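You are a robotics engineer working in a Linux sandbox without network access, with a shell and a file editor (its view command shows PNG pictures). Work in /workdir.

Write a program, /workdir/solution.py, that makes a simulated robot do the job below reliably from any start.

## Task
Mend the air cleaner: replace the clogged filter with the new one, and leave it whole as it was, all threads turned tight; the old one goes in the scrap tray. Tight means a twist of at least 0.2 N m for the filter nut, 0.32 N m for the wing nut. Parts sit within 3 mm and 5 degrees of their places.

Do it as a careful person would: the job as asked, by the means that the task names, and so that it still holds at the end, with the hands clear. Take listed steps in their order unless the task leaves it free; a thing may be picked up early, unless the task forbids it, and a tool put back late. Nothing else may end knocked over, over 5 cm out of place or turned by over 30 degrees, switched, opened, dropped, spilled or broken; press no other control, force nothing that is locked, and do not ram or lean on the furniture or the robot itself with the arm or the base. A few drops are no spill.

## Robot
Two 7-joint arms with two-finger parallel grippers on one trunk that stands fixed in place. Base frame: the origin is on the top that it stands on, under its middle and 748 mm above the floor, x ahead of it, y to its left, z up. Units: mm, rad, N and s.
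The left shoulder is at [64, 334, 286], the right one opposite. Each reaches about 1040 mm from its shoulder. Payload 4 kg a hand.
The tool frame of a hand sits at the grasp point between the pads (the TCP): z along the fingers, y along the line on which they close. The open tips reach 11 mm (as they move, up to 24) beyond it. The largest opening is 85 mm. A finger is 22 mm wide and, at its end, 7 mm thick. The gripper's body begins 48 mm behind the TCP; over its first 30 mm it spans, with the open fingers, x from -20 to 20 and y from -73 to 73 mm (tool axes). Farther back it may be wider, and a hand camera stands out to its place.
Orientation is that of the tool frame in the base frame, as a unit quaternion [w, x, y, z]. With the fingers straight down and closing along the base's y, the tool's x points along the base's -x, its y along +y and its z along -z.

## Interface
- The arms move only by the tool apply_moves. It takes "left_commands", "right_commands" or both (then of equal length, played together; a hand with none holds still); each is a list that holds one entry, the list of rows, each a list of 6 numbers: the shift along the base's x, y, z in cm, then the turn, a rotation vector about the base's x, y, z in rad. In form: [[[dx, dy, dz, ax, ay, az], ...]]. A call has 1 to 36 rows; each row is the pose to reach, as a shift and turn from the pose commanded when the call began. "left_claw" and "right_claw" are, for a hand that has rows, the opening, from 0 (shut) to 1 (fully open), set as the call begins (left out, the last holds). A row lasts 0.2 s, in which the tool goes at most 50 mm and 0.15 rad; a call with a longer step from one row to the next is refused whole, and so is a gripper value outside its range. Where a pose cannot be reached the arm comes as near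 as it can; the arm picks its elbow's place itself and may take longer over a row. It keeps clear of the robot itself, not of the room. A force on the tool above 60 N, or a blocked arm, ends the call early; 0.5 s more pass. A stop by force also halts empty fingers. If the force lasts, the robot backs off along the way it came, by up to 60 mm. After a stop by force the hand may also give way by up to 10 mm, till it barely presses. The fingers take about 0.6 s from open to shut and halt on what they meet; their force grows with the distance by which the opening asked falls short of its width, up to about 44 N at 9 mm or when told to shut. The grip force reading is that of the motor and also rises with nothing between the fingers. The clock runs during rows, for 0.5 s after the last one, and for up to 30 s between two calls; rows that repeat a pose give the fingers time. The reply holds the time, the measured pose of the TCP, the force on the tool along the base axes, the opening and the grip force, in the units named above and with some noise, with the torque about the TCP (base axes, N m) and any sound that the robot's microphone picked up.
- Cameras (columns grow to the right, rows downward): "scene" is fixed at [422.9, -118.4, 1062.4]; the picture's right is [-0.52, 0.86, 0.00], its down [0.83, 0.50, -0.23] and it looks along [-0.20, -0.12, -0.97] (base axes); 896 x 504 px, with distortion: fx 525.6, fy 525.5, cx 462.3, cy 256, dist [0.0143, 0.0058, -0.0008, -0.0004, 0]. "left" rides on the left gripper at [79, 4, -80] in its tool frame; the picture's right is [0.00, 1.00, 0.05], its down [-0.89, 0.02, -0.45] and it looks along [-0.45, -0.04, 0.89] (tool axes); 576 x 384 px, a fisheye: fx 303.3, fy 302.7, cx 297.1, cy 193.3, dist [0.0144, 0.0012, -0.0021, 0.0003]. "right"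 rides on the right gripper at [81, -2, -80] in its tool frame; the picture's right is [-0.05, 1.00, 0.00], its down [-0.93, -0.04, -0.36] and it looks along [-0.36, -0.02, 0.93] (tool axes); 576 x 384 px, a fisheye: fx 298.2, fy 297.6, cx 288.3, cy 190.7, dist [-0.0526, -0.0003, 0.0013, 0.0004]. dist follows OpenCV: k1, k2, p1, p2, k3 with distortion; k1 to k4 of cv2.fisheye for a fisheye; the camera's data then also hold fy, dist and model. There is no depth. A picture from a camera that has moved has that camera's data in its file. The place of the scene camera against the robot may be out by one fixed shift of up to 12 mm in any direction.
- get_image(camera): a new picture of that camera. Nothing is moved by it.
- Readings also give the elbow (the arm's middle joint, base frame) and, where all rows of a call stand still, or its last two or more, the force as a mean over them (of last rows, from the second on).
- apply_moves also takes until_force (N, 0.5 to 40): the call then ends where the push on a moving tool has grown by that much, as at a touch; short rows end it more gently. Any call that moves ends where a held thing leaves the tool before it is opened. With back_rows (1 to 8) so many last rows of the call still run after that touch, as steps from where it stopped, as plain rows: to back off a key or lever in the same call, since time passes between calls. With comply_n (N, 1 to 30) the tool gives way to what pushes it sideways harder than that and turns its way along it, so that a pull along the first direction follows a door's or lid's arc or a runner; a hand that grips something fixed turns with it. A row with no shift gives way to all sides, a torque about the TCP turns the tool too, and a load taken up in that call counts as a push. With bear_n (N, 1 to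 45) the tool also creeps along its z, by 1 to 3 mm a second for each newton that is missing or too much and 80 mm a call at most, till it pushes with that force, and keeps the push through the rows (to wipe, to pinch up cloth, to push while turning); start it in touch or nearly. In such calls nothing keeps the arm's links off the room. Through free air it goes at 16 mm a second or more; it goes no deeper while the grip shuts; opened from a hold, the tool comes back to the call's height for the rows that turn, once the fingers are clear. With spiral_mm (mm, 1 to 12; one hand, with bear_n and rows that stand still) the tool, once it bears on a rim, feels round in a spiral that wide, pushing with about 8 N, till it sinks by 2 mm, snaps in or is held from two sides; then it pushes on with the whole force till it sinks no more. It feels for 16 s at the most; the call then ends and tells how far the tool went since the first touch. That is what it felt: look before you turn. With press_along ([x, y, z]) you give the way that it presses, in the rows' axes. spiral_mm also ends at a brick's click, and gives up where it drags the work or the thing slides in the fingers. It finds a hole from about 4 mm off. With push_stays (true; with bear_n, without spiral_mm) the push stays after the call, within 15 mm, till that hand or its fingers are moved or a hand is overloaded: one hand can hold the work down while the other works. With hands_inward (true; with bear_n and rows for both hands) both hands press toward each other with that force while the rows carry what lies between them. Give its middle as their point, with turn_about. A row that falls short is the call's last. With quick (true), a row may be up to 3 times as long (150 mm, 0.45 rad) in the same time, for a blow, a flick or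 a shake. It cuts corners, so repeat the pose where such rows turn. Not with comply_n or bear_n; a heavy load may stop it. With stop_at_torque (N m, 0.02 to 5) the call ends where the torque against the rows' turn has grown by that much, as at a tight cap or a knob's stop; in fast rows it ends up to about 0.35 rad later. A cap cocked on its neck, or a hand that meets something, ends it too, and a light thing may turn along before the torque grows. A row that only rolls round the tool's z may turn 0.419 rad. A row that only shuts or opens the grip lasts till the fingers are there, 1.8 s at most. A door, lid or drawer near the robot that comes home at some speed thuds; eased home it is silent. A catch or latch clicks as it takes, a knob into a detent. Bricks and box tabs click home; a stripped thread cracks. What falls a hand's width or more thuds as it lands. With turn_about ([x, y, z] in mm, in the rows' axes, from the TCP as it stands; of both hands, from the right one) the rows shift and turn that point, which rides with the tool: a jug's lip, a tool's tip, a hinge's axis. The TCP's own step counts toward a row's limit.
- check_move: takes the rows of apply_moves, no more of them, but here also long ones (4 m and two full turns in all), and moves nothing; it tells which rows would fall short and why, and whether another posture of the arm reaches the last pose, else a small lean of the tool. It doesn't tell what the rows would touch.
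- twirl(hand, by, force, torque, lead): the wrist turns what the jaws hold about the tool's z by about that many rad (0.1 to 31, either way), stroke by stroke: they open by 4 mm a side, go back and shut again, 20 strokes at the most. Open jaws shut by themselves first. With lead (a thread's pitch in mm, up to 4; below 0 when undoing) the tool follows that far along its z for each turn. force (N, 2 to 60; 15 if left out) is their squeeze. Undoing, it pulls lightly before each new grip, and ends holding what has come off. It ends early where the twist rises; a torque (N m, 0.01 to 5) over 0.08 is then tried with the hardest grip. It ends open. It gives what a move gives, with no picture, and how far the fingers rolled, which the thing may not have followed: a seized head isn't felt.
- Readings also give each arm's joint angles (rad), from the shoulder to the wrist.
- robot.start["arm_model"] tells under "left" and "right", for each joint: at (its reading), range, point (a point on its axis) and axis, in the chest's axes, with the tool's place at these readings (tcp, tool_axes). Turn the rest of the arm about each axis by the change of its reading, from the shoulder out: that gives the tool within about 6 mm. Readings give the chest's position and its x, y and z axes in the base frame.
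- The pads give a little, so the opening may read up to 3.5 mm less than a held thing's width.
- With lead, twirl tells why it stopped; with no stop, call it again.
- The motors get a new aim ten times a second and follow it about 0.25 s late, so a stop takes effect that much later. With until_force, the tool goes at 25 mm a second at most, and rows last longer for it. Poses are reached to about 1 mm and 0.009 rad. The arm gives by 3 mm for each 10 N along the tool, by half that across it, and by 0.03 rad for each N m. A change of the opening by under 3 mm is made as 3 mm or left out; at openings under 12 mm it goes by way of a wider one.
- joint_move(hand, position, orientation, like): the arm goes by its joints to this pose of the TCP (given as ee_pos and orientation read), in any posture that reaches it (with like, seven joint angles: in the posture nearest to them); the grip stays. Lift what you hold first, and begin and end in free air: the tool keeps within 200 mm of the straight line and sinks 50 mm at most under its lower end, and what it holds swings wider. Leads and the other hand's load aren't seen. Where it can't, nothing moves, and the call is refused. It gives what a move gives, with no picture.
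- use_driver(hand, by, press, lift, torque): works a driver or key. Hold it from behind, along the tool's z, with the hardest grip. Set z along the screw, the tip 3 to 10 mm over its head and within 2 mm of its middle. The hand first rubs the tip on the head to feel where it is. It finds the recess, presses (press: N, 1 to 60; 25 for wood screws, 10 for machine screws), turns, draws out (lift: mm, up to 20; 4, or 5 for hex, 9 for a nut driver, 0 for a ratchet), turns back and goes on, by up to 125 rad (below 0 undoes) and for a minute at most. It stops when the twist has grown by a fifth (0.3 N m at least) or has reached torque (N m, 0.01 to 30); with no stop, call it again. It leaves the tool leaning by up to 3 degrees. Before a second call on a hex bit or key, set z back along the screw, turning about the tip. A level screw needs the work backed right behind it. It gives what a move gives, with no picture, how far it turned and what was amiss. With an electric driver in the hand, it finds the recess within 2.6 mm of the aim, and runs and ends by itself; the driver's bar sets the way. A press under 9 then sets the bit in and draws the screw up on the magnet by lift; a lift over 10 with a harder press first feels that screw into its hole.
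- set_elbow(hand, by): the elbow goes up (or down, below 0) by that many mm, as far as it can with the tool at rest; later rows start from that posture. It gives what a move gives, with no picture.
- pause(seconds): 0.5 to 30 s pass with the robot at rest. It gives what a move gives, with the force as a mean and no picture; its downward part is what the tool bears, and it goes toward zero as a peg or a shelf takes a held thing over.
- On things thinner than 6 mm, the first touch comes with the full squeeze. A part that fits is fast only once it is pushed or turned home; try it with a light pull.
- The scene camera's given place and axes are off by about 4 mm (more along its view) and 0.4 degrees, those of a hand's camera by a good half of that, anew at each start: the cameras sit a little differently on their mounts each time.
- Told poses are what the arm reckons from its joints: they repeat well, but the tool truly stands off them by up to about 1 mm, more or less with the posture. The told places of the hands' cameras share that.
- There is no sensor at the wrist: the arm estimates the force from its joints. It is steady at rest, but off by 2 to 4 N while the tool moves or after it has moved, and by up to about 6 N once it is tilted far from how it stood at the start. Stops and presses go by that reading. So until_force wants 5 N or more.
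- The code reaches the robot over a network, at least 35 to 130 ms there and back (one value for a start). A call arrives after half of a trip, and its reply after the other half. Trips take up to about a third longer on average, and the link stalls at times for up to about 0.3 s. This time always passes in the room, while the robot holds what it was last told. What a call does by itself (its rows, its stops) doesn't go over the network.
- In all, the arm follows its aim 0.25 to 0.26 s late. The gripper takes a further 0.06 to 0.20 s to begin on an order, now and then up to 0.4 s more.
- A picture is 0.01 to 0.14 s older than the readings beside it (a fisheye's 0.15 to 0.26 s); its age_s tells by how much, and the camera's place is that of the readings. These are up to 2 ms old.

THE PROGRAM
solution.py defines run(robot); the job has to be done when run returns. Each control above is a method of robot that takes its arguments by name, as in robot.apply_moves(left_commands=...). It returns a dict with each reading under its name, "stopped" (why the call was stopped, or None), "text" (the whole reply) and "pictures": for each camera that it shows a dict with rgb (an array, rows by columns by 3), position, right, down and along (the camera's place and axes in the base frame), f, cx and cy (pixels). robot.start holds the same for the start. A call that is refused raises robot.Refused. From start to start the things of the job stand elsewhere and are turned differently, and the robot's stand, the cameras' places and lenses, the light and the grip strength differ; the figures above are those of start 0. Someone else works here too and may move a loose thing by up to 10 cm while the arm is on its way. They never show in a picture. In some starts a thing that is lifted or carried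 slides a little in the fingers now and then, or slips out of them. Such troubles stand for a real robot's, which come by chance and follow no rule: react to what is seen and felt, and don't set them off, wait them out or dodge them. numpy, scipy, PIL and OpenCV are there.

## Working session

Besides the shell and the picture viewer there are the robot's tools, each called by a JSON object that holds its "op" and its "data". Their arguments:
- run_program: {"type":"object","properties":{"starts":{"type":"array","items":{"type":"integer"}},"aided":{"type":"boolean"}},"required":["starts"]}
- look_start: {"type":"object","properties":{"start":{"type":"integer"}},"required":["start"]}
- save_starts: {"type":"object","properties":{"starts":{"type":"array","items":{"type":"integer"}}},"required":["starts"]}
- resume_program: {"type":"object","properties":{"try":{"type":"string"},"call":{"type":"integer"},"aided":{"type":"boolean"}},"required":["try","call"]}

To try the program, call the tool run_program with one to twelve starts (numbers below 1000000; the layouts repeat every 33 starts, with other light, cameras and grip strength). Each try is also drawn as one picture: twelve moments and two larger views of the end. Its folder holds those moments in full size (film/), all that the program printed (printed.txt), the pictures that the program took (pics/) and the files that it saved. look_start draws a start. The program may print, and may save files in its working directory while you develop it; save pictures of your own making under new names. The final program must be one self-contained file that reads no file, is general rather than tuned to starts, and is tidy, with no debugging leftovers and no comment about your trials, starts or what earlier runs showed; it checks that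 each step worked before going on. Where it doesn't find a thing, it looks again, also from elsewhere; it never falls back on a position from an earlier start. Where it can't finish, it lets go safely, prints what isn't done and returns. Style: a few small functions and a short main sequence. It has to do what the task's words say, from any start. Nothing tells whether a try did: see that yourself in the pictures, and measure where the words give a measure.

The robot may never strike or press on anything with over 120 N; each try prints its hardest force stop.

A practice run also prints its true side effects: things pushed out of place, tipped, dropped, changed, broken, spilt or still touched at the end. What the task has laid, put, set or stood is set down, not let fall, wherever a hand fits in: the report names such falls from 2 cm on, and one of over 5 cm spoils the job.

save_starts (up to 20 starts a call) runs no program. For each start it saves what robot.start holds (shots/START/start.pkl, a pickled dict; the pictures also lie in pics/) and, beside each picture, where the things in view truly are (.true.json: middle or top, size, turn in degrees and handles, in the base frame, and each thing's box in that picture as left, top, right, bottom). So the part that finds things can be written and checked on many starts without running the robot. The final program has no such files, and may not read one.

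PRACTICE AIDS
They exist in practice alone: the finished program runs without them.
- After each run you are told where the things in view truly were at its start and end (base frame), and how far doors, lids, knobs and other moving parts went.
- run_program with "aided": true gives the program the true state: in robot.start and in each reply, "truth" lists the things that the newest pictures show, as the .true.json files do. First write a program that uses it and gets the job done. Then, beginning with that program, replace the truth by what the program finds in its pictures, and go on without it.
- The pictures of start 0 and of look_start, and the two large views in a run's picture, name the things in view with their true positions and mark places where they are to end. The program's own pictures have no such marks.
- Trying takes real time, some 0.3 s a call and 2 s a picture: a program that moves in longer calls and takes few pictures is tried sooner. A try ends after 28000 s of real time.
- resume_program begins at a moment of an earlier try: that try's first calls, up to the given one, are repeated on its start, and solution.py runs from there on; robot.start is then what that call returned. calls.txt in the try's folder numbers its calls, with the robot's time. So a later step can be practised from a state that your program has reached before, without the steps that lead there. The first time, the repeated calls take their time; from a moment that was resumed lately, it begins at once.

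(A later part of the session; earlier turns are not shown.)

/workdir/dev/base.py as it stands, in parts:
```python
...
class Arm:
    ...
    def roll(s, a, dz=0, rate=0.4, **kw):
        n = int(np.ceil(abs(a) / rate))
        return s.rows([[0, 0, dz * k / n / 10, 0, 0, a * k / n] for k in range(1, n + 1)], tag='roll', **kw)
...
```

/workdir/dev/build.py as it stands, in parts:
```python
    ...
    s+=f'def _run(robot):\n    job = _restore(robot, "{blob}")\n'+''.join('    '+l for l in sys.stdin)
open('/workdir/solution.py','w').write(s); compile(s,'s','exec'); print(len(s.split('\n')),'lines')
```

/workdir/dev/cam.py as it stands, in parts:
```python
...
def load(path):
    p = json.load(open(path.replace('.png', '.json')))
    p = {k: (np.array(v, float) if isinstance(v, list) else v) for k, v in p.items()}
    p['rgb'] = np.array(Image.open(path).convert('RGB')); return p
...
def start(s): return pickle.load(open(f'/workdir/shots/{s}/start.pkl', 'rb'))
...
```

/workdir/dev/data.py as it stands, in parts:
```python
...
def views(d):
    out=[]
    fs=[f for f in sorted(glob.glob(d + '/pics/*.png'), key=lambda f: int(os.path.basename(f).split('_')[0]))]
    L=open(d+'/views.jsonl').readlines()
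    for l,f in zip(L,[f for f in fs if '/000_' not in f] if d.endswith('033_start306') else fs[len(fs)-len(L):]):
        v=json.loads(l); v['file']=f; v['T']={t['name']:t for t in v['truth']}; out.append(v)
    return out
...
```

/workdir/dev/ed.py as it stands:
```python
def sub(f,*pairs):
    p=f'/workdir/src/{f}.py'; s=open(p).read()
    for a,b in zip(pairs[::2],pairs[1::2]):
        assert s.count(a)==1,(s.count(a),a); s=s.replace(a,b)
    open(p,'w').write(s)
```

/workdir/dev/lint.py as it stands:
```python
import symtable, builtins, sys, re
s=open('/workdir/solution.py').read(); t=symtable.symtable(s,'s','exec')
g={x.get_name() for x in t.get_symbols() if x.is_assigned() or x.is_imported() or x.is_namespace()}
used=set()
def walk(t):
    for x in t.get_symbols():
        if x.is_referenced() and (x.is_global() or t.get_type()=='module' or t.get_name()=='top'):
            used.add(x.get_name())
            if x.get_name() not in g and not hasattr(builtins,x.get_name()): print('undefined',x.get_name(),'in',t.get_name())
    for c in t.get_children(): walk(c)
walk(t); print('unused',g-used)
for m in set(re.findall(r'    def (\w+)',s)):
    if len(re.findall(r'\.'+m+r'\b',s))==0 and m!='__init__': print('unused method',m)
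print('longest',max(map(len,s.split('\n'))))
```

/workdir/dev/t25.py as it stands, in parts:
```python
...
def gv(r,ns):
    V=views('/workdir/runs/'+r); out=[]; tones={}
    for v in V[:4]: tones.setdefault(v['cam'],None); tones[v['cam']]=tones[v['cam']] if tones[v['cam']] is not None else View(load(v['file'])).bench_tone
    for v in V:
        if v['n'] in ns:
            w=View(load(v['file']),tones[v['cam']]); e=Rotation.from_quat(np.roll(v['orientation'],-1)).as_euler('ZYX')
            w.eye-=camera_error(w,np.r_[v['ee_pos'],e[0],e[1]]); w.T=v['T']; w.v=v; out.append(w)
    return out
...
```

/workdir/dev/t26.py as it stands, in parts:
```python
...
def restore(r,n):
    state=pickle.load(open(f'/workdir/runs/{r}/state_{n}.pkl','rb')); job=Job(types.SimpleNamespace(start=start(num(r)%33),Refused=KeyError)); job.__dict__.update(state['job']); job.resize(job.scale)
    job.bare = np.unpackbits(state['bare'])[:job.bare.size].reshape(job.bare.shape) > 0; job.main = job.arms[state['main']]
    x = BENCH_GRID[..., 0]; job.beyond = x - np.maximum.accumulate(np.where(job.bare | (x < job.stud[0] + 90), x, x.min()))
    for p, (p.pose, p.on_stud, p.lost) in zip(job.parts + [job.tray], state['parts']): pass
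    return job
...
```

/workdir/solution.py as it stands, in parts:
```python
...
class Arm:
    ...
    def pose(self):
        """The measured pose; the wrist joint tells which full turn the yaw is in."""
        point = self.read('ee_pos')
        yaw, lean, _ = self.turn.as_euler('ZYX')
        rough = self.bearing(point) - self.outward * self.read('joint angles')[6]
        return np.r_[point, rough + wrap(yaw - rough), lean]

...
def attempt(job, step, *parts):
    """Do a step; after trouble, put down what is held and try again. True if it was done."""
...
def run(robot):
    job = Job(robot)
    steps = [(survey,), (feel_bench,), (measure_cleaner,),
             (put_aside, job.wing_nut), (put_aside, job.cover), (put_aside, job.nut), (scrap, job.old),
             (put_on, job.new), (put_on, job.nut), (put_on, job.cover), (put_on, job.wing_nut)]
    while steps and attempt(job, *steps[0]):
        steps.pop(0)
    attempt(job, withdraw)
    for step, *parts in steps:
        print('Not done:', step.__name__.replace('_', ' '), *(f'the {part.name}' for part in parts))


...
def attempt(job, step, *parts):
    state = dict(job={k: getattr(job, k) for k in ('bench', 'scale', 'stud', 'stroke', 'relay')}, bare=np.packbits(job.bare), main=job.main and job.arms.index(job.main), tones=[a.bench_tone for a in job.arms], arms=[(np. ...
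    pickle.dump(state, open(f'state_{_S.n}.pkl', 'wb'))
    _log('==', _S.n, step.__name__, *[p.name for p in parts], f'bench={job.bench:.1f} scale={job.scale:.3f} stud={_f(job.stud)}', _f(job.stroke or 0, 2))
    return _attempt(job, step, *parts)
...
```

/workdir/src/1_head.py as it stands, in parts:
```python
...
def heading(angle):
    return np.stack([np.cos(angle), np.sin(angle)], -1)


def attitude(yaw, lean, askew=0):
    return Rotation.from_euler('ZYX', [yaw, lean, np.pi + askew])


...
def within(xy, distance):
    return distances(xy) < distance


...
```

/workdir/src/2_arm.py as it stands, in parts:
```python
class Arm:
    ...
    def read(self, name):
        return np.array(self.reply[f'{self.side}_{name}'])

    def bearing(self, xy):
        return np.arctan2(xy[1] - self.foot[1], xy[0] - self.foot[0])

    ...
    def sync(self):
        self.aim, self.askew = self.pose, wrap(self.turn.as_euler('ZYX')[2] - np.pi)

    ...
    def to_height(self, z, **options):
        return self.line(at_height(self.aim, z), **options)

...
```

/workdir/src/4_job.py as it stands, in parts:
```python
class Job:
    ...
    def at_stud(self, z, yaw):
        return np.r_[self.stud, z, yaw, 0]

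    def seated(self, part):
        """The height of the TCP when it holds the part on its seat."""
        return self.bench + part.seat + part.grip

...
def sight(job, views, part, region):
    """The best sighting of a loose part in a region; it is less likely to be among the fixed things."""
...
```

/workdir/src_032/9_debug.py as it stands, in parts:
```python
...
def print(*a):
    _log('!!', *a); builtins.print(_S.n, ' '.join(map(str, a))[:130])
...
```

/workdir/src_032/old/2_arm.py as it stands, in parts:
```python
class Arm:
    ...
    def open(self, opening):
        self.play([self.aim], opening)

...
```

View /workdir/runs/039_start330/film.png

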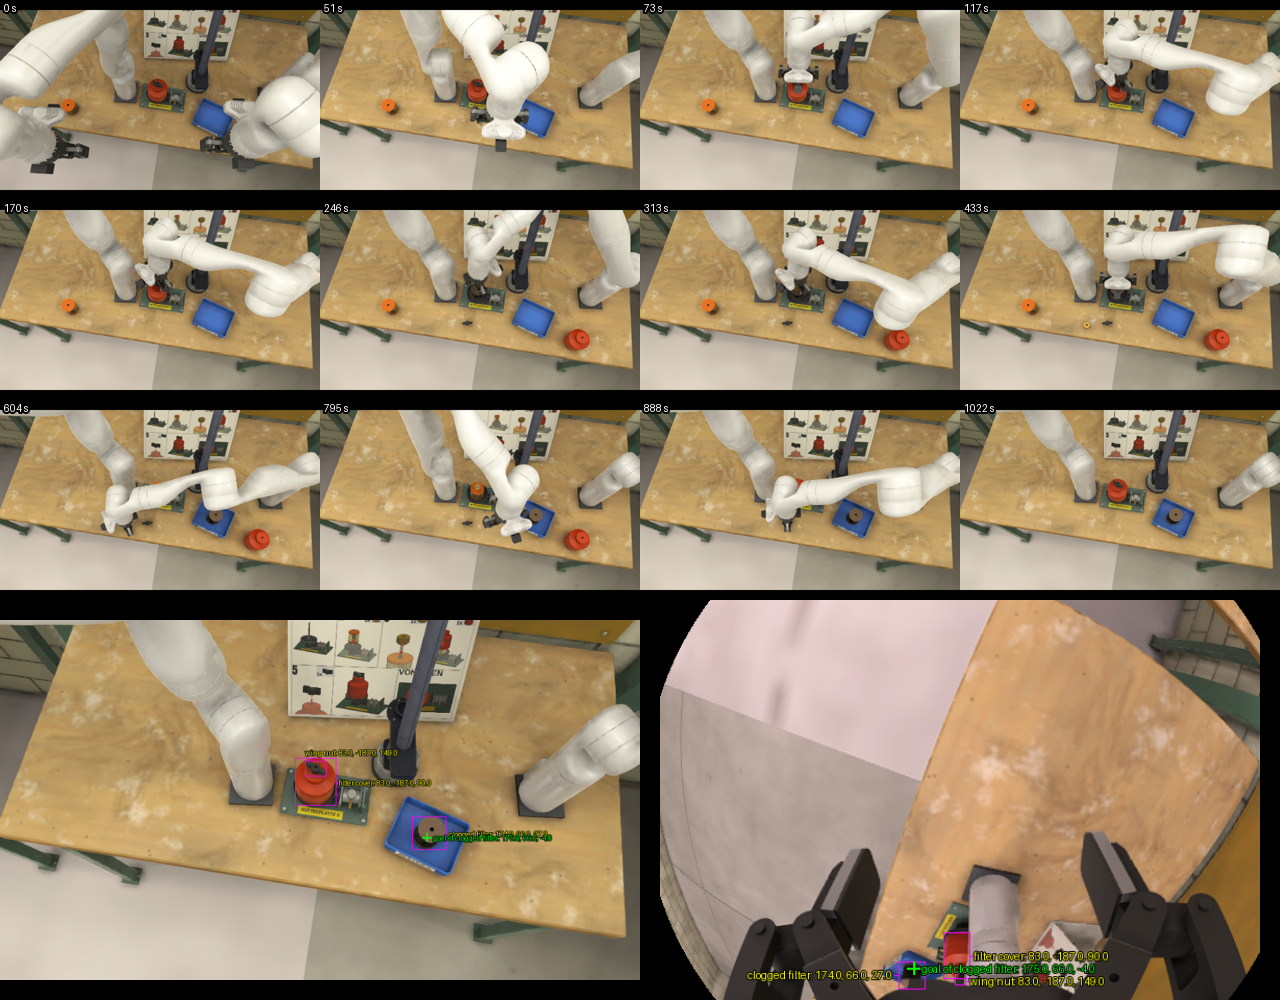

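```bash
cd /workdir/dev; python - <<'E'
from ed import sub
sub('2_arm','''        joints = self.read('joint angles')
        if joints[1] < 0 and abs(joints[2]) > 1:
            self.to_height(max(self.aim[2], 340))
            yaw = 0.9 * np.sign(self.bearing(self.aim))
            self.reply = self.robot.joint_move(
                hand=self.side, position=np.r_[self.foot + 320 * heading(yaw), 380].tolist(),
                orientation=np.roll(attitude(yaw, 0).as_quat(), 1).tolist(),
                like=[float(-self.outward * yaw), 0.02, 0, 1.6, 0, 1.5, 0])
            self.sync()
''','''        joints = self.read('joint angles')
        if joints[1] > 0 or abs(joints[2]) < 1:
            return
        for yaw in sorted((0.9, -0.9), key=lambda yaw: abs(self.bearing(self.aim) + self.outward / 2 - yaw)):
            with suppress(Trouble, self.robot.Refused):
                self.to_height(max(self.aim[2], 360))
                self.reply = self.robot.joint_move(
                    hand=self.side, position=np.r_[self.foot + 320 * heading(yaw), 380].tolist(),
                    orientation=np.roll(attitude(yaw, 0).as_quat(), 1).tolist(),
                    like=[float(-self.outward * yaw), 0.02, 0, 1.6, 0, 1.5, 0])
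                return self.sync()
''')
sub('1_head','from itertools import product\n','from contextlib import suppress\nfrom itertools import product\n')
E
cd ..; python - <<'E'
import pickle,glob,json,numpy as np
np.set_printoptions(precision=0,suppress=True,linewidth=200)
L={}
for f in glob.glob('shots/*/pics/*.true.json'):
    n=int(f.split('/')[1]); J=json.load(open(f)); J=J if isinstance(J,list) else J.get('things',J)
    for t in J:
        if t['name']=='leaflet': L[n%33]=t
print(L[7]); print(sorted(round(t['foot_top_z'][1]) for t in L.values()))
R=[];D=[]
for f in glob.glob('shots/*/start.pkl'):
    n=int(f.split('/')[1]); s=pickle.load(open(f,'rb'))
    D.append((np.linalg.norm(np.array(s['left_ee_pos'])-s['right_ee_pos']),n,s['left_ee_pos'],s['right_ee_pos']))
    if n%33 not in L: continue
    t=L[n%33]
    for h in ('left','right'):
        p=np.array(s[h+'_ee_pos']); R.append((p[2]-t['foot_top_z'][1],n,h,p,t['centre']))
for r in sorted(R,key=lambda r:r[0])[:12]: print(r)
for d in sorted(D)[:8]: print(d)
E
```

```text
{'name': 'leaflet', 'centre': [477.0, 154.0, 125.0], 'size': [413.0, 189.0, 261.0], 'yaw': -97.0, 'tilt': 0, 'foot_top_z': [-6.0, 255.0], 'box': [-25, 87, 339, 369]}
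[245, 247, 255, 256, 256, 261, 261, 263, 263, 264, 266, 269, 270, 273, 275, 275, 276, 276, 278, 280, 281, 282, 282]
(np.float64(28.0), 19, 'left', array([543., -15., 304.]), [429.0, -93.0, 135.0])
(np.float64(31.5), 1066, 'right', array([375., -30., 304.]), [454.0, 193.0, 134.0])
(np.float64(34.0), 5, 'right', array([375.,  32., 316.]), [397.0, 247.0, 141.0])
(np.float64(36.30000000000001), 1016, 'right', array([376.,  -2., 316.]), [475.0, 134.0, 137.0])
(np.float64(36.60000000000002), 1082, 'right', array([376.,  -0., 317.]), [475.0, 134.0, 137.0])
(np.float64(37.0), 1049, 'right', array([376.,   0., 317.]), [475.0, 134.0, 137.0])
(np.float64(38.60000000000002), 1015, 'right', array([373., -53., 305.]), [404.0, 15.0, 130.0])
(np.float64(48.10000000000002), 1070, 'right', array([373.,  46., 309.]), [435.0, 158.0, 128.0])
(np.float64(48.5), 14, 'right', array([376.,  14., 310.]), [435.0, 158.0, 128.0])
(np.float64(50.39999999999998), 337, 'right', array([376.,   2., 305.]), [477.0, 154.0, 125.0])
(np.float64(50.69999999999999), 1030, 'right', array([376.,  12., 306.]), [477.0, 154.0, 125.0])
(np.float64(51.0), 1096, 'right', array([375., -37., 306.]), [477.0, 154.0, 125.0])
(np.float64(251.58767855362072), 1066, [318.6, 200.0, 388.9], [375.0, -30.2, 304.5])
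(np.float64(267.7583612139871), 7, [290.8, 238.4, 423.4], [376.3, 13.4, 306.1])
(np.float64(275.48696883881826), 1016, [372.7, 268.3, 370.4], [376.2, -1.8, 316.3])
(np.float64(281.55894587102006), 337, [365.7, 279.0, 353.6], [376.3, 1.8, 305.4])
(np.float64(281.6631321277245), 1085, [330.4, 179.9, 419.6], [363.4, -97.7, 385.2])
(np.float64(282.0415217658563), 29, [334.6, 171.9, 404.3], [360.0, -108.6, 419.2])
(np.float64(283.7841080821828), 1063, [350.4, 298.0, 361.0], [375.9, 15.9, 378.4])
(np.float64(287.56155862701814), 1048, [300.3, 227.8, 423.1], [372.9, -50.2, 411.4])
```

```bash
cd /workdir; cat dev/build.py; python dev/build.py debug; python - <<'E'
s=open('solution.py').read()
s=s.replace("    while steps and attempt(job, *steps[0]):","    steps = steps[:3]\n    while steps and attempt(job, *steps[0]):").replace("    attempt(job, withdraw)\n","    print(job.stud.round(1), round(job.scale,3), job.new.pose.round(), job.tray.pose[:2].round())\n")
open('solution.py','w').write(s)
E
ps aux | grep stress | head -3
```

```text
import sys,zlib,base64
mode=sys.argv[1]
fs=['1_head','2_arm','3_vision','4_job']+(['9_debug'] if mode!='final' else [])
s='\n\n\n'.join(open(f'/workdir/src/{f}.py').read().strip('\n') for f in fs)+'\n'
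if mode=='exp':  # build.py exp STATE.pkl < body
    blob=base64.b64encode(zlib.compress(open(sys.argv[2],'rb').read())).decode()
    s+=f'def _run(robot):\n    job = _restore(robot, "{blob}")\n'+''.join('    '+l for l in sys.stdin)
open('/workdir/solution.py','w').write(s); compile(s,'s','exec'); print(len(s.split('\n')),'lines')
1213 lines
agent    11356  0.0  0.0   4320  2676 ?        S    07:55   0:00 grep stress
```

{"op": "run_program", "data": {"starts": [337,1058,1091,1063,1033,1011,1081,1016,1022,1066,1085,1031], "aided": true}}

```text
start 337: the program ran to its end; ended at 94 s after 45 calls; force stops 0; side effects: the hand isn't clear of cleaner knob; picture: runs/042_start337/film.png
truly, at the start (base frame, mm): new filter middle [260.0, 57.0, 23.0], turned 34.0 degrees; filter cover middle [139.0, 106.0, 86.0], turned -95.0 degrees; wing nut middle [139.0, 106.0, 141.0], turned 8.0 degrees; cleaner scrap top [242.0, -79.0, -2.0], turned -95.0 degrees; leaflet middle [477.0, 154.0, 125.0], turned -97.0 degrees; scrap tray middle [242.0, -79.0, 12.0], turned -95.0 degrees
truly, at the end (base frame, mm): new filter middle [260.0, 57.0, 23.0], turned 34.0 degrees; filter cover middle [139.0, 107.0, 86.0], turned -95.0 degrees; wing nut middle [139.0, 106.0, 141.0], turned 8.0 degrees; cleaner scrap top [242.0, -79.0, -2.0], turned -95.0 degrees; scrap tray middle [242.0, -79.0, 12.0], turned -95.0 degrees; leaflet middle [477.0, 154.0, 125.0], turned -97.0 degrees
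45 [138.6 105.7] 0.968 [263.  60.  28.   0.   0.   0.] [244. -74.]
END cpu 22

start 1058: the program ran to its end; ended at 95 s after 47 calls; force stops 0; side effects: the hand isn't clear of cleaner knob; picture: runs/042_start1058/film.png
truly, at the start (base frame, mm): new filter middle [289.0, 252.0, 27.0], turned -98.0 degrees; filter cover middle [151.0, -49.0, 89.0], turned -95.0 degrees; wing nut middle [151.0, -49.0, 145.0], turned -162.0 degrees; cleaner scrap top [205.0, -298.0, 2.0], turned -77.0 degrees; leaflet middle [465.0, -35.0, 137.0], turned -82.0 degrees; scrap tray middle [205.0, -298.0, 15.0], turned -77.0 degrees
truly, at the end (base frame, mm): new filter middle [289.0, 252.0, 27.0], turned -98.0 degrees; filter cover middle [151.0, -49.0, 89.0], turned -95.0 degrees; wing nut middle [151.0, -49.0, 145.0], turned -162.0 degrees; cleaner scrap top [205.0, -298.0, 2.0], turned -77.0 degrees; scrap tray middle [205.0, -298.0, 15.0], turned -77.0 degrees; leaflet middle [465.0, -35.0, 137.0], turned -82.0 degrees
47 [151.3 -49.1] 0.953 [291. 252.  30.   0.   0.   0.] [ 205. -294.]
END cpu 18

start 1091: the program ran to its end; ended at 104 s after 47 calls; force stops 0; side effects: the hand isn't clear of cleaner knob; picture: runs/042_start1091/film.png
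truly, at the start (base frame, mm): new filter middle [289.0, 252.0, 27.0], turned -98.0 degrees; filter cover middle [151.0, -49.0, 89.0], turned -95.0 degrees; wing nut middle [151.0, -49.0, 145.0], turned -162.0 degrees; cleaner scrap top [205.0, -298.0, 2.0], turned -77.0 degrees; leaflet middle [465.0, -35.0, 137.0], turned -82.0 degrees; scrap tray middle [205.0, -298.0, 15.0], turned -77.0 degrees
truly, at the end (base frame, mm): new filter middle [289.0, 252.0, 27.0], turned -98.0 degrees; filter cover middle [151.0, -49.0, 89.0], turned -95.0 degrees; wing nut middle [151.0, -49.0, 145.0], turned -162.0 degrees; cleaner scrap top [205.0, -298.0, 2.0], turned -77.0 degrees; scrap tray middle [205.0, -298.0, 15.0], turned -77.0 degrees; leaflet middle [465.0, -35.0, 137.0], turned -82.0 degrees
47 [151.  -49.1] 0.951 [290. 254.  28.   0.   0.   0.] [ 204. -293.]
END cpu 22

start 1063: the program ran to its end; ended at 90 s after 45 calls; force stops 0; side effects: the hand isn't clear of cleaner knob; picture: runs/042_start1063/film.png
truly, at the start (base frame, mm): new filter middle [260.0, 57.0, 23.0], turned 34.0 degrees; filter cover middle [139.0, 106.0, 86.0], turned -95.0 degrees; wing nut middle [139.0, 106.0, 141.0], turned 8.0 degrees; cleaner scrap top [242.0, -79.0, -2.0], turned -95.0 degrees; leaflet middle [477.0, 154.0, 125.0], turned -97.0 degrees; scrap tray middle [242.0, -79.0, 12.0], turned -95.0 degrees
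truly, at the end (base frame, mm): new filter middle [260.0, 57.0, 23.0], turned 34.0 degrees; filter cover middle [139.0, 107.0, 86.0], turned -95.0 degrees; wing nut middle [139.0, 106.0, 141.0], turned 8.0 degrees; cleaner scrap top [242.0, -79.0, -2.0], turned -95.0 degrees; scrap tray middle [242.0, -79.0, 12.0], turned -95.0 degrees; leaflet middle [477.0, 154.0, 125.0], turned -97.0 degrees
45 [138.6 106.3] 0.965 [264.  61.  28.   0.   0.   0.] [246. -75.]
END cpu 23

start 1033: the program ran to its end; ended at 93 s after 45 calls; force stops 0; side effects: the hand isn't clear of cleaner knob; picture: runs/042_start1033/film.png
truly, at the start (base frame, mm): new filter middle [258.0, 236.0, 24.0], turned -46.0 degrees; filter cover middle [149.0, 67.0, 86.0], turned -84.0 degrees; wing nut middle [149.0, 67.0, 141.0], turned 79.0 degrees; cleaner scrap top [282.0, -182.0, -1.0], turned -57.0 degrees; leaflet middle [454.0, 193.0, 134.0], turned -102.0 degrees; scrap tray middle [282.0, -182.0, 12.0], turned -57.0 degrees
truly, at the end (base frame, mm): new filter middle [258.0, 236.0, 24.0], turned -46.0 degrees; filter cover middle [149.0, 67.0, 86.0], turned -84.0 degrees; wing nut middle [149.0, 67.0, 141.0], turned 79.0 degrees; cleaner scrap top [282.0, -182.0, -1.0], turned -57.0 degrees; scrap tray middle [282.0, -182.0, 12.0], turned -57.0 degrees; leaflet middle [454.0, 193.0, 134.0], turned -102.0 degrees
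45 [149.3  67.3] 0.95 [260. 235.  28.   0.   0.   0.] [ 283. -181.]
END cpu 22

start 1011: the program ran to its end; ended at 86 s after 45 calls; force stops 0; side effects: the hand isn't clear of cleaner knob; picture: runs/042_start1011/film.png
truly, at the start (base frame, mm): new filter middle [144.0, -246.0, 24.0], turned -70.0 degrees; filter cover middle [216.0, 90.0, 85.0], turned 89.0 degrees; wing nut middle [216.0, 90.0, 139.0], turned 89.0 degrees; cleaner scrap top [250.0, 388.0, -1.0], turned 93.0 degrees; scrap tray middle [250.0, 388.0, 12.0], turned 93.0 degrees
truly, at the end (base frame, mm): new filter middle [144.0, -246.0, 24.0], turned -70.0 degrees; filter cover middle [216.0, 90.0, 85.0], turned 89.0 degrees; wing nut middle [216.0, 90.0, 139.0], turned 89.0 degrees; cleaner scrap top [250.0, 388.0, -1.0], turned 93.0 degrees; scrap tray middle [250.0, 388.0, 12.0], turned 93.0 degrees; leaflet middle [-160.0, -33.0, 123.0], turned 89.0 degrees
45 [215.5  90.2] 0.945 [ 147. -244.   28.    0.    0.    0.] [252. 382.]
END cpu 21

start 1081: the program ran to its end; ended at 88 s after 45 calls; force stops 0; side effects: the hand isn't clear of cleaner knob; picture: runs/042_start1081/film.png
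truly, at the start (base frame, mm): new filter middle [204.0, 185.0, 24.0], turned 108.0 degrees; filter cover middle [119.0, 81.0, 86.0], turned -90.0 degrees; wing nut middle [119.0, 81.0, 140.0], turned -90.0 degrees; cleaner scrap top [154.0, -176.0, -1.0], turned -106.0 degrees; leaflet middle [404.0, 15.0, 130.0], turned -104.0 degrees; scrap tray middle [154.0, -176.0, 12.0], turned -106.0 degrees
truly, at the end (base frame, mm): new filter middle [204.0, 185.0, 24.0], turned 108.0 degrees; filter cover middle [119.0, 81.0, 86.0], turned -90.0 degrees; wing nut middle [119.0, 81.0, 140.0], turned -90.0 degrees; cleaner scrap top [154.0, -176.0, -1.0], turned -106.0 degrees; leaflet middle [404.0, 15.0, 130.0], turned -104.0 degrees; scrap tray middle [154.0, -176.0, 12.0], turned -106.0 degrees
45 [119.5  81.4] 0.955 [207. 187.  28.   0.   0.   0.] [ 158. -173.]
END cpu 22

start 1016: the program ran to its end; ended at 92 s after 45 calls; force stops 0; side effects: the hand isn't clear of cleaner knob; picture: runs/042_start1016/film.png
truly, at the start (base frame, mm): new filter middle [124.0, 191.0, 25.0], turned -39.0 degrees; filter cover middle [147.0, 65.0, 92.0], turned -89.0 degrees; wing nut middle [147.0, 65.0, 151.0], turned -89.0 degrees; cleaner scrap top [70.0, -169.0, -2.0], turned -102.0 degrees; leaflet middle [475.0, 134.0, 137.0], turned -77.0 degrees
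truly, at the end (base frame, mm): new filter middle [124.0, 191.0, 25.0], turned -39.0 degrees; filter cover middle [147.0, 65.0, 92.0], turned -89.0 degrees; wing nut middle [147.0, 65.0, 151.0], turned -89.0 degrees; cleaner scrap top [70.0, -169.0, -2.0], turned -102.0 degrees; scrap tray middle [70.0, -169.0, 12.0], turned -102.0 degrees; leaflet middle [475.0, 134.0, 137.0], turned -77.0 degrees
45 [147.2  64.9] 1.036 [126. 191.  30.   0.   0.   0.] [  72. -167.]
END cpu 26

start 1022: the program ran to its end; ended at 87 s after 45 calls; force stops 0; side effects: the hand isn't clear of cleaner knob; picture: runs/042_start1022/film.png
truly, at the start (base frame, mm): new filter middle [223.0, 270.0, 31.0], turned 148.0 degrees; filter cover middle [120.0, 77.0, 100.0], turned -83.0 degrees; wing nut middle [120.0, 77.0, 161.0], turned -83.0 degrees; cleaner scrap top [167.0, -173.0, 3.0], turned -95.0 degrees; leaflet middle [448.0, 10.0, 131.0], turned -96.0 degrees
truly, at the end (base frame, mm): new filter middle [223.0, 270.0, 31.0], turned 148.0 degrees; filter cover middle [120.0, 77.0, 100.0], turned -83.0 degrees; wing nut middle [120.0, 77.0, 161.0], turned -83.0 degrees; cleaner scrap top [167.0, -173.0, 3.0], turned -95.0 degrees; scrap tray middle [167.0, -173.0, 18.0], turned -95.0 degrees; leaflet middle [448.0, 10.0, 131.0], turned -96.0 degrees
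45 [119.6  76.1] 1.067 [222. 273.  32.   0.   0.   0.] [ 165. -170.]
END cpu 23

start 1066: the program ran to its end; ended at 88 s after 43 calls; force stops 0; side effects: the hand isn't clear of cleaner knob; picture: runs/042_start1066/film.png
truly, at the start (base frame, mm): new filter middle [257.0, 236.0, 24.0], turned -46.0 degrees; filter cover middle [149.0, 67.0, 86.0], turned -84.0 degrees; wing nut middle [149.0, 67.0, 141.0], turned 79.0 degrees; cleaner scrap top [282.0, -182.0, -1.0], turned -56.0 degrees; leaflet middle [454.0, 193.0, 134.0], turned -102.0 degrees; scrap tray middle [282.0, -182.0, 12.0], turned -56.0 degrees
truly, at the end (base frame, mm): new filter middle [257.0, 236.0, 24.0], turned -46.0 degrees; filter cover middle [149.0, 67.0, 86.0], turned -84.0 degrees; wing nut middle [149.0, 67.0, 141.0], turned 79.0 degrees; cleaner scrap top [282.0, -182.0, -1.0], turned -56.0 degrees; scrap tray middle [282.0, -182.0, 12.0], turned -56.0 degrees; leaflet middle [454.0, 193.0, 134.0], turned -102.0 degrees
43 [149.   67.3] 0.953 [259. 239.  28.   0.   0.   0.] [ 283. -176.]
END cpu 26

start 1085: the program ran to its end; ended at 80 s after 43 calls; force stops 0; side effects: the hand isn't clear of cleaner knob; picture: runs/042_start1085/film.png
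truly, at the start (base frame, mm): new filter middle [244.0, 318.0, 24.0], turned -145.0 degrees; filter cover middle [138.0, 44.0, 92.0], turned -91.0 degrees; wing nut middle [138.0, 44.0, 154.0], turned 179.0 degrees; cleaner scrap top [200.0, -271.0, -4.0], turned -82.0 degrees; leaflet middle [467.0, 67.0, 124.0], turned -93.0 degrees
truly, at the end (base frame, mm): new filter middle [244.0, 318.0, 24.0], turned -145.0 degrees; filter cover middle [138.0, 44.0, 92.0], turned -91.0 degrees; wing nut middle [138.0, 44.0, 154.0], turned 179.0 degrees; cleaner scrap top [200.0, -271.0, -4.0], turned -82.0 degrees; leaflet middle [467.0, 67.0, 124.0], turned -93.0 degrees; scrap tray middle [200.0, -271.0, 10.0], turned -82.0 degrees
43 [138.1  43.7] 1.055 [248. 320.  30.   0.   0.   0.] [ 203. -264.]
END cpu 18

start 1031: the program ran to its end; ended at 81 s after 43 calls; force stops 0; side effects: the hand isn't clear of cleaner knob; picture: runs/042_start1031/film.png
truly, at the start (base frame, mm): new filter middle [119.0, 229.0, 32.0], turned 70.0 degrees; filter cover middle [149.0, 120.0, 102.0], turned -94.0 degrees; wing nut middle [149.0, 120.0, 165.0], turned -127.0 degrees; cleaner scrap top [90.0, -156.0, 4.0], turned -90.0 degrees; leaflet middle [442.0, -17.0, 132.0], turned -91.0 degrees
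truly, at the end (base frame, mm): new filter middle [119.0, 229.0, 32.0], turned 70.0 degrees; filter cover middle [149.0, 120.0, 102.0], turned -94.0 degrees; wing nut middle [149.0, 120.0, 165.0], turned -127.0 degrees; cleaner scrap top [90.0, -156.0, 4.0], turned -90.0 degrees; leaflet middle [442.0, -17.0, 132.0], turned -91.0 degrees; scrap tray middle [90.0, -156.0, 18.0], turned -90.0 degrees
43 [149.6 120.1] 1.077 [119. 229.  32.   0.   0.   0.] [  90. -155.]
END cpu 23
```

```bash
cd /workdir; python dev/build.py final; python dev/lint.py; cd dev; (timeout 560 python plan3.py 0 1 2 2>&1 | tail -30 | cut -c1-330)
```

```text
1149 lines
unused {'run'}
longest 120
33
033_start306 9 1 [ 40 -60] False l [ 251. -318.] ['put_aside: the left arm has no way to where it has to go', 'put_aside: the left arm has no way to where it has to go'] 3
031_start249 18 1 [30 25] False r [244. 323.] ['put_aside: the right arm has no way to where it has to go', 'put_aside: the right arm has no way to where it has to go'] 2
031_start247 16 2 [25 65] False r [230. 370.] ['put_aside: the right arm has no way to where it has to go', 'put_aside: the right arm has no way to where it has to go'] 1
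96 99
```

```bash
cd /workdir/dev; (timeout 280 python stress.py tray 2 2>&1 | tail -3 | cut -c1-300); (timeout 280 python stress.py stud 1 030,031,032,033,039 2>&1 | tail -3 | cut -c1-300); grep -E 'FIT clog|^!!' ../runs/024_start149/log.txt | cut -c1-200 | head
```

```text
tray 2.0 tray0 72 err [ 4.1   7.28 12.62] val [1. 1. 1.] [('031_start249', 12.6, 1.0), ('026_start195', 12.4, 1.0), ('030_start228', 10.5, 1.0)]
tray 2.0 tray1 66 err [1.83 3.57 5.52] val [1. 1. 1.] [('032_start293', 5.5, 1.0), ('026_start191', 5.4, 1.0), ('031_start250', 4.6, 1.0)]
tray 2.0 tray2 64 err [1.79 2.86 4.6 ] val [1. 1. 1.] [('032_start288', 4.6, 1.0), ('032_start292', 3.8, 1.0), ('030_start220', 3.7, 1.0)]
    raise self._value
FileNotFoundError: [Errno 2] No such file or directory: '/workdir/runs/039_start337/views.jsonl'
!! put_aside: the filter nut slipped out of the hand
207 FIT clogged filter x1 0.73 at 255 76 27 yaw=0 tilt=0 0s | err=-0.2 -0.2 -0.5 yaw=-97.0 tilt=0
214 FIT clogged filter x1 0.66 at 255 76 27 yaw=0 tilt=0 0s | err=-0.2 0.4 -0.5 yaw=-97.0 tilt=0
225 FIT clogged filter x1 0.73 at 138 -148 31 yaw=0 tilt=0 0s | err=-0.4 0.0 -0.5 yaw=-126.0 tilt=0
!! put_on: the right arm has no way to where it has to go
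!! put_on: the right arm stopped: stopped in row 30 (right hand): the force on the tool passed its limit at 76 N (the readings are from after the stop); the commanded pose is now the measured one
!! put_on: the right arm stopped: stopped in row 4 (right hand): the force on the tool passed its limit at 60 N (the readings are from after the stop); the commanded pose is now the measured one
!! put_on: the left arm stopped: stopped in row 24 (left hand): the force on the tool passed its limit at 109 N (the readings are from after the stop); the commanded pose is now the measured one
!! put_on: the left arm stopped: stopped in row 13 (left hand): the force on the tool passed its limit at 74 N (the readings are from after the stop); the commanded pose is now the measured one
!! put_on: the left arm stopped: stopped in row 5 (left hand): the force on the tool passed its limit at 80 N (the readings are from after the stop); the commanded pose is now the measured one
```

```bash
cd /workdir/dev; python - <<'E'
from ed import sub
sub('4_job','''    job.main = min(job.arms, key=lambda arm: abs(norm(job.stud - arm.foot) - 470))
''','''    poses = [job.at_stud(z, 0) for z in (job.seated(job.old), job.cruise)]
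    job.main = max(job.arms, key=lambda arm: (all(map(arm.reaches, poses)), -abs(norm(job.stud - arm.foot) - 470)))
''')
E
cat t25.py t26.py cam.py | cut -c1-260; cat > t40.py <<'E'
from t26 import *
d='/workdir/runs/024_start149'; name='024_start149'; V=views(d)
ns=sorted(int(f.split('_')[-1][:-4]) for f in glob.glob(d+'/state_*.pkl'))
for v,w in zip([v for v in V if v['n'] in (207,214)],gv(name,[207,214])):
    job=restore(name,max(n for n in ns if n<v['n']))
    print({k:t.get('centre') for k,t in v['T'].items()})
    p=job.old; p.pose[:3]=v['T'][p.name]['centre']; p.on_stud=False
    print([(q.name,q.pose.round(),q.on_stud,q.lost) for q in job.parts])
    print(sight(job,[w],p,within(p.pose,58)))
E
python t40.py 2>&1 | tail -8
```

```text
from t3 import *
def gv(r,ns):
    V=views('/workdir/runs/'+r); out=[]; tones={}
    for v in V[:4]: tones.setdefault(v['cam'],None); tones[v['cam']]=tones[v['cam']] if tones[v['cam']] is not None else View(load(v['file'])).bench_tone
    for v in V:
        if v['n'] in ns:
            w=View(load(v['file']),tones[v['cam']]); e=Rotation.from_quat(np.roll(v['orientation'],-1)).as_euler('ZYX')
            w.eye-=camera_error(w,np.r_[v['ee_pos'],e[0],e[1]]); w.T=v['T']; w.v=v; out.append(w)
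    return out
if __name__=='__main__':
    job=mk(9); ims=[]
    print([(v['n'],v['cam']) for v in views('/workdir/runs/033_start306') if 250<v['n']<320])
    for w in gv('033_start306',(38,259,263,269,273,313)):
        m=w.coloured(job.wing_nut); im=w.picture['rgb'].copy(); print(w.v['n'],w.bench_tone)
        ims+=[im,np.where(m[...,None]>0,[0,255,0],im//2)]
    sheet(ims,4)
from t25 import *
def restore(r,n):
    state=pickle.load(open(f'/workdir/runs/{r}/state_{n}.pkl','rb')); job=Job(types.SimpleNamespace(start=start(num(r)%33),Refused=KeyError)); job.__dict__.update(state['job']); job.resize(job.scale)
    job.bare = np.unpackbits(state['bare'])[:job.bare.size].reshape(job.bare.shape) > 0; job.main = job.arms[state['main']]
    x = BENCH_GRID[..., 0]; job.beyond = x - np.maximum.accumulate(np.where(job.bare | (x < job.stud[0] + 90), x, x.min()))
    for p, (p.pose, p.on_stud, p.lost) in zip(job.parts + [job.tray], state['parts']): pass
    return job
if __name__=='__main__':
    job=restore('033_start297',201); print(job.relay,job.tray.pose,job.main.side,[a.foot for a in job.arms])
    S=3; px=lambda xy:tuple(((np.array(xy)[:2]-BENCH_GRID[0,0])/5*S)[::-1].astype(int).tolist())
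    im=cv2.resize(np.dstack([job.bare*90]*3).astype(np.uint8),None,fx=S,fy=S,interpolation=0)
    for x,y,r,t in job.standing(None): cv2.circle(im,px((x,y)),int(r/5*S),(255,255,255),1)
    ob=job.obstacles(job.old)
    for xy in free_places(job,job.old,False):
        at=np.r_[xy,job.bench+job.old.height/2,0,0,0]
        m=[max([h.merit for h in holds(job,job.old,at,[(a,0,0)],ob)],default=-99)>0 for a in job.arms]
        cv2.circle(im,px(xy),2,(255*int(m[0]),255*int(m[1]),60),-1)
    cv2.circle(im,px(job.relay),6,(0,255,255),2)
    floor=job.bench+4; h=best_hold(job,job.old,np.r_[job.tray.pose[:2],floor+job.old.height/2,0,0,0],(job.main,0)); print(h.merit,h.arm.side,h.pose)
    for a in job.arms: print(a.side,[(l,round(max([h.merit for h in holds(job,job.old,np.r_[job.tray.pose[:2],floor+job.old.height/2,0,0,0],[(a,l,l)],ob)],default=-999))) for l in LEANS])
    W=gv('033_start297',(14,20,22,205,209))
    sheet([im[::-1,::-1]]+[w.picture['rgb'] for w in W][:3],2)
import numpy as np, cv2, json, pickle
from PIL import Image
np.set_printoptions(precision=2, suppress=True, linewidth=200)
def load(path):
    p = json.load(open(path.replace('.png', '.json')))
    p = {k: (np.array(v, float) if isinstance(v, list) else v) for k, v in p.items()}
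    p['rgb'] = np.array(Image.open(path).convert('RGB')); return p
def axes(p): return np.array([p['right'], p['down'], p['along']])
def K(p): return np.array([[p['f'], 0, p['cx']], [0, p['fy'], p['cy']], [0, 0, 1]])
def rays(p, uv):
    uv = np.array(uv, float).reshape(-1, 1, 2)
    n = cv2.fisheye.undistortPoints(uv, K(p), p['dist']) if p['model'] == 'fisheye' else cv2.undistortPoints(uv, K(p), p['dist'])
    d = np.c_[n.reshape(-1, 2), np.ones(len(n))] @ axes(p)
    return d / np.linalg.norm(d, axis=1)[:, None]
def hit(p, uv, v, ax=2):
    d = rays(p, uv); return p['position'] + d * ((v - p['position'][ax]) / d[:, ax])[:, None]
def proj(p, P):
    c = (np.array(P, float) - p['position']) @ axes(p).T
    x, y, z = c[..., 0], c[..., 1], c[..., 2]; k = p['dist']
    if p['model'] == 'fisheye':
        r = np.hypot(x, y) + 1e-9; t = np.arctan2(r, z); t2 = t * t
        s = t * (1 + t2 * (k[0] + t2 * (k[1] + t2 * (k[2] + t2 * k[3])))) / r; u, v = x * s, y * s
    else:
        x, y = x / z, y / z; r2 = x * x + y * y; s = 1 + r2 * (k[0] + r2 * (k[1] + r2 * k[4]))
        u = x * s + 2 * k[2] * x * y + k[3] * (r2 + 2 * x * x); v = y * s + k[2] * (r2 + 2 * y * y) + 2 * k[3] * x * y
    return np.stack([p['f'] * u + p['cx'], p['fy'] * v + p['cy']], -1)
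def start(s): return pickle.load(open(f'/workdir/shots/{s}/start.pkl', 'rb'))
def truth(s):
    th = {}
    for c in ('scene', 'left', 'right'):
        for t in json.load(open(f'/workdir/shots/{s}/pics/000_{c}.true.json'))['things']: th[t['name']] = t
    return th
def sheet(ims, cols, out='/workdir/pics/z.png', labels=None, scale=1):
    ims = [np.array(Image.open(i).convert('RGB')) if isinstance(i, str) else i for i in ims]
    ims = [np.dstack([i] * 3) if i.ndim == 2 else i for i in ims]
    if scale != 1: ims = [cv2.resize(i, None, fx=scale, fy=scale, interpolation=cv2.INTER_CUBIC if scale > 1 else cv2.INTER_AREA) for i in ims]
    h = max(i.shape[0] for i in ims); w = max(i.shape[1] for i in ims)
    S = np.zeros((h * -(-len(ims) // cols), w * cols, 3), np.uint8)
    for k, i in enumerate(ims):
        y, x = k // cols * h, k % cols * w
        S[y:y + i.shape[0], x:x + i.shape[1]] = np.clip(i, 0, 255)
        if labels is not None: cv2.putText(S, str(labels[k]), (x + 3, y + 16), 0, 0.55, (0, 255, 255), 2)
    Image.fromarray(S).save(out)
{'new filter': [220.0, 385.0, 28.0], 'filter cover': [331.0, -210.0, 45.0], 'filter nut': [255.0, 76.0, 65.0], 'wing nut': [241.0, 256.0, 9.0], 'clogged filter': [255.0, 76.0, 28.0], 'cleaner scrap': None, 'leaflet': [428.0, 75.0, 122.0], 'scrap tray': [139.0, -148.0, 16.0]}
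[('wing nut', array([240., 256.,   8.,  -0.,   0.,   0.]), np.False_, np.False_), ('filter cover', array([ 330., -210.,   44.,    0.,    0.,    0.]), np.False_, np.False_), ('filter nut', array([192., 371.,  11.,   3.,   2.,   0.]), np.False_, np.False_), ('clogged filter', array([255.,  76.,  28.,   0.,   0.,   0.]), False, False), ('new filter', array([221., 386.,  28.,   0.,   0.,   0.]), np.False_, np.False_)]
Sighting(merit=np.float64(0.7307397723197937), score=np.float32(0.7307398), pose=array([254.2 ,  75.4 ,  27.48,   0.  ,   0.  ,   0.  ]))
{'new filter': [220.0, 385.0, 28.0], 'filter cover': [331.0, -210.0, 45.0], 'filter nut': [255.0, 76.0, 65.0], 'wing nut': [241.0, 256.0, 9.0], 'clogged filter': [255.0, 76.0, 28.0], 'cleaner scrap': None, 'leaflet': [428.0, 75.0, 122.0], 'scrap tray': [139.0, -148.0, 16.0]}
[('wing nut', array([240., 256.,   8.,  -0.,   0.,   0.]), np.False_, np.False_), ('filter cover', array([ 330., -210.,   44.,    0.,    0.,    0.]), np.False_, np.False_), ('filter nut', array([192., 371.,  11.,   3.,   2.,   0.]), np.False_, np.False_), ('clogged filter', array([255.,  76.,  28.,   0.,   0.,   0.]), False, False), ('new filter', array([221., 386.,  28.,   0.,   0.,   0.]), np.False_, np.False_)]
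Sighting(merit=np.float64(0.6540552973747253), score=np.float32(0.6540553), pose=array([254.75,  76.4 ,  27.48,   0.  ,   0.  ,   0.  ]))
```

```bash
cd /workdir; python dev/build.py final; python dev/lint.py; python dev/build.py debug; rm -rf src_043; cp -r src src_043
```

```text
1150 lines
unused {'run'}
longest 120
1214 lines
```

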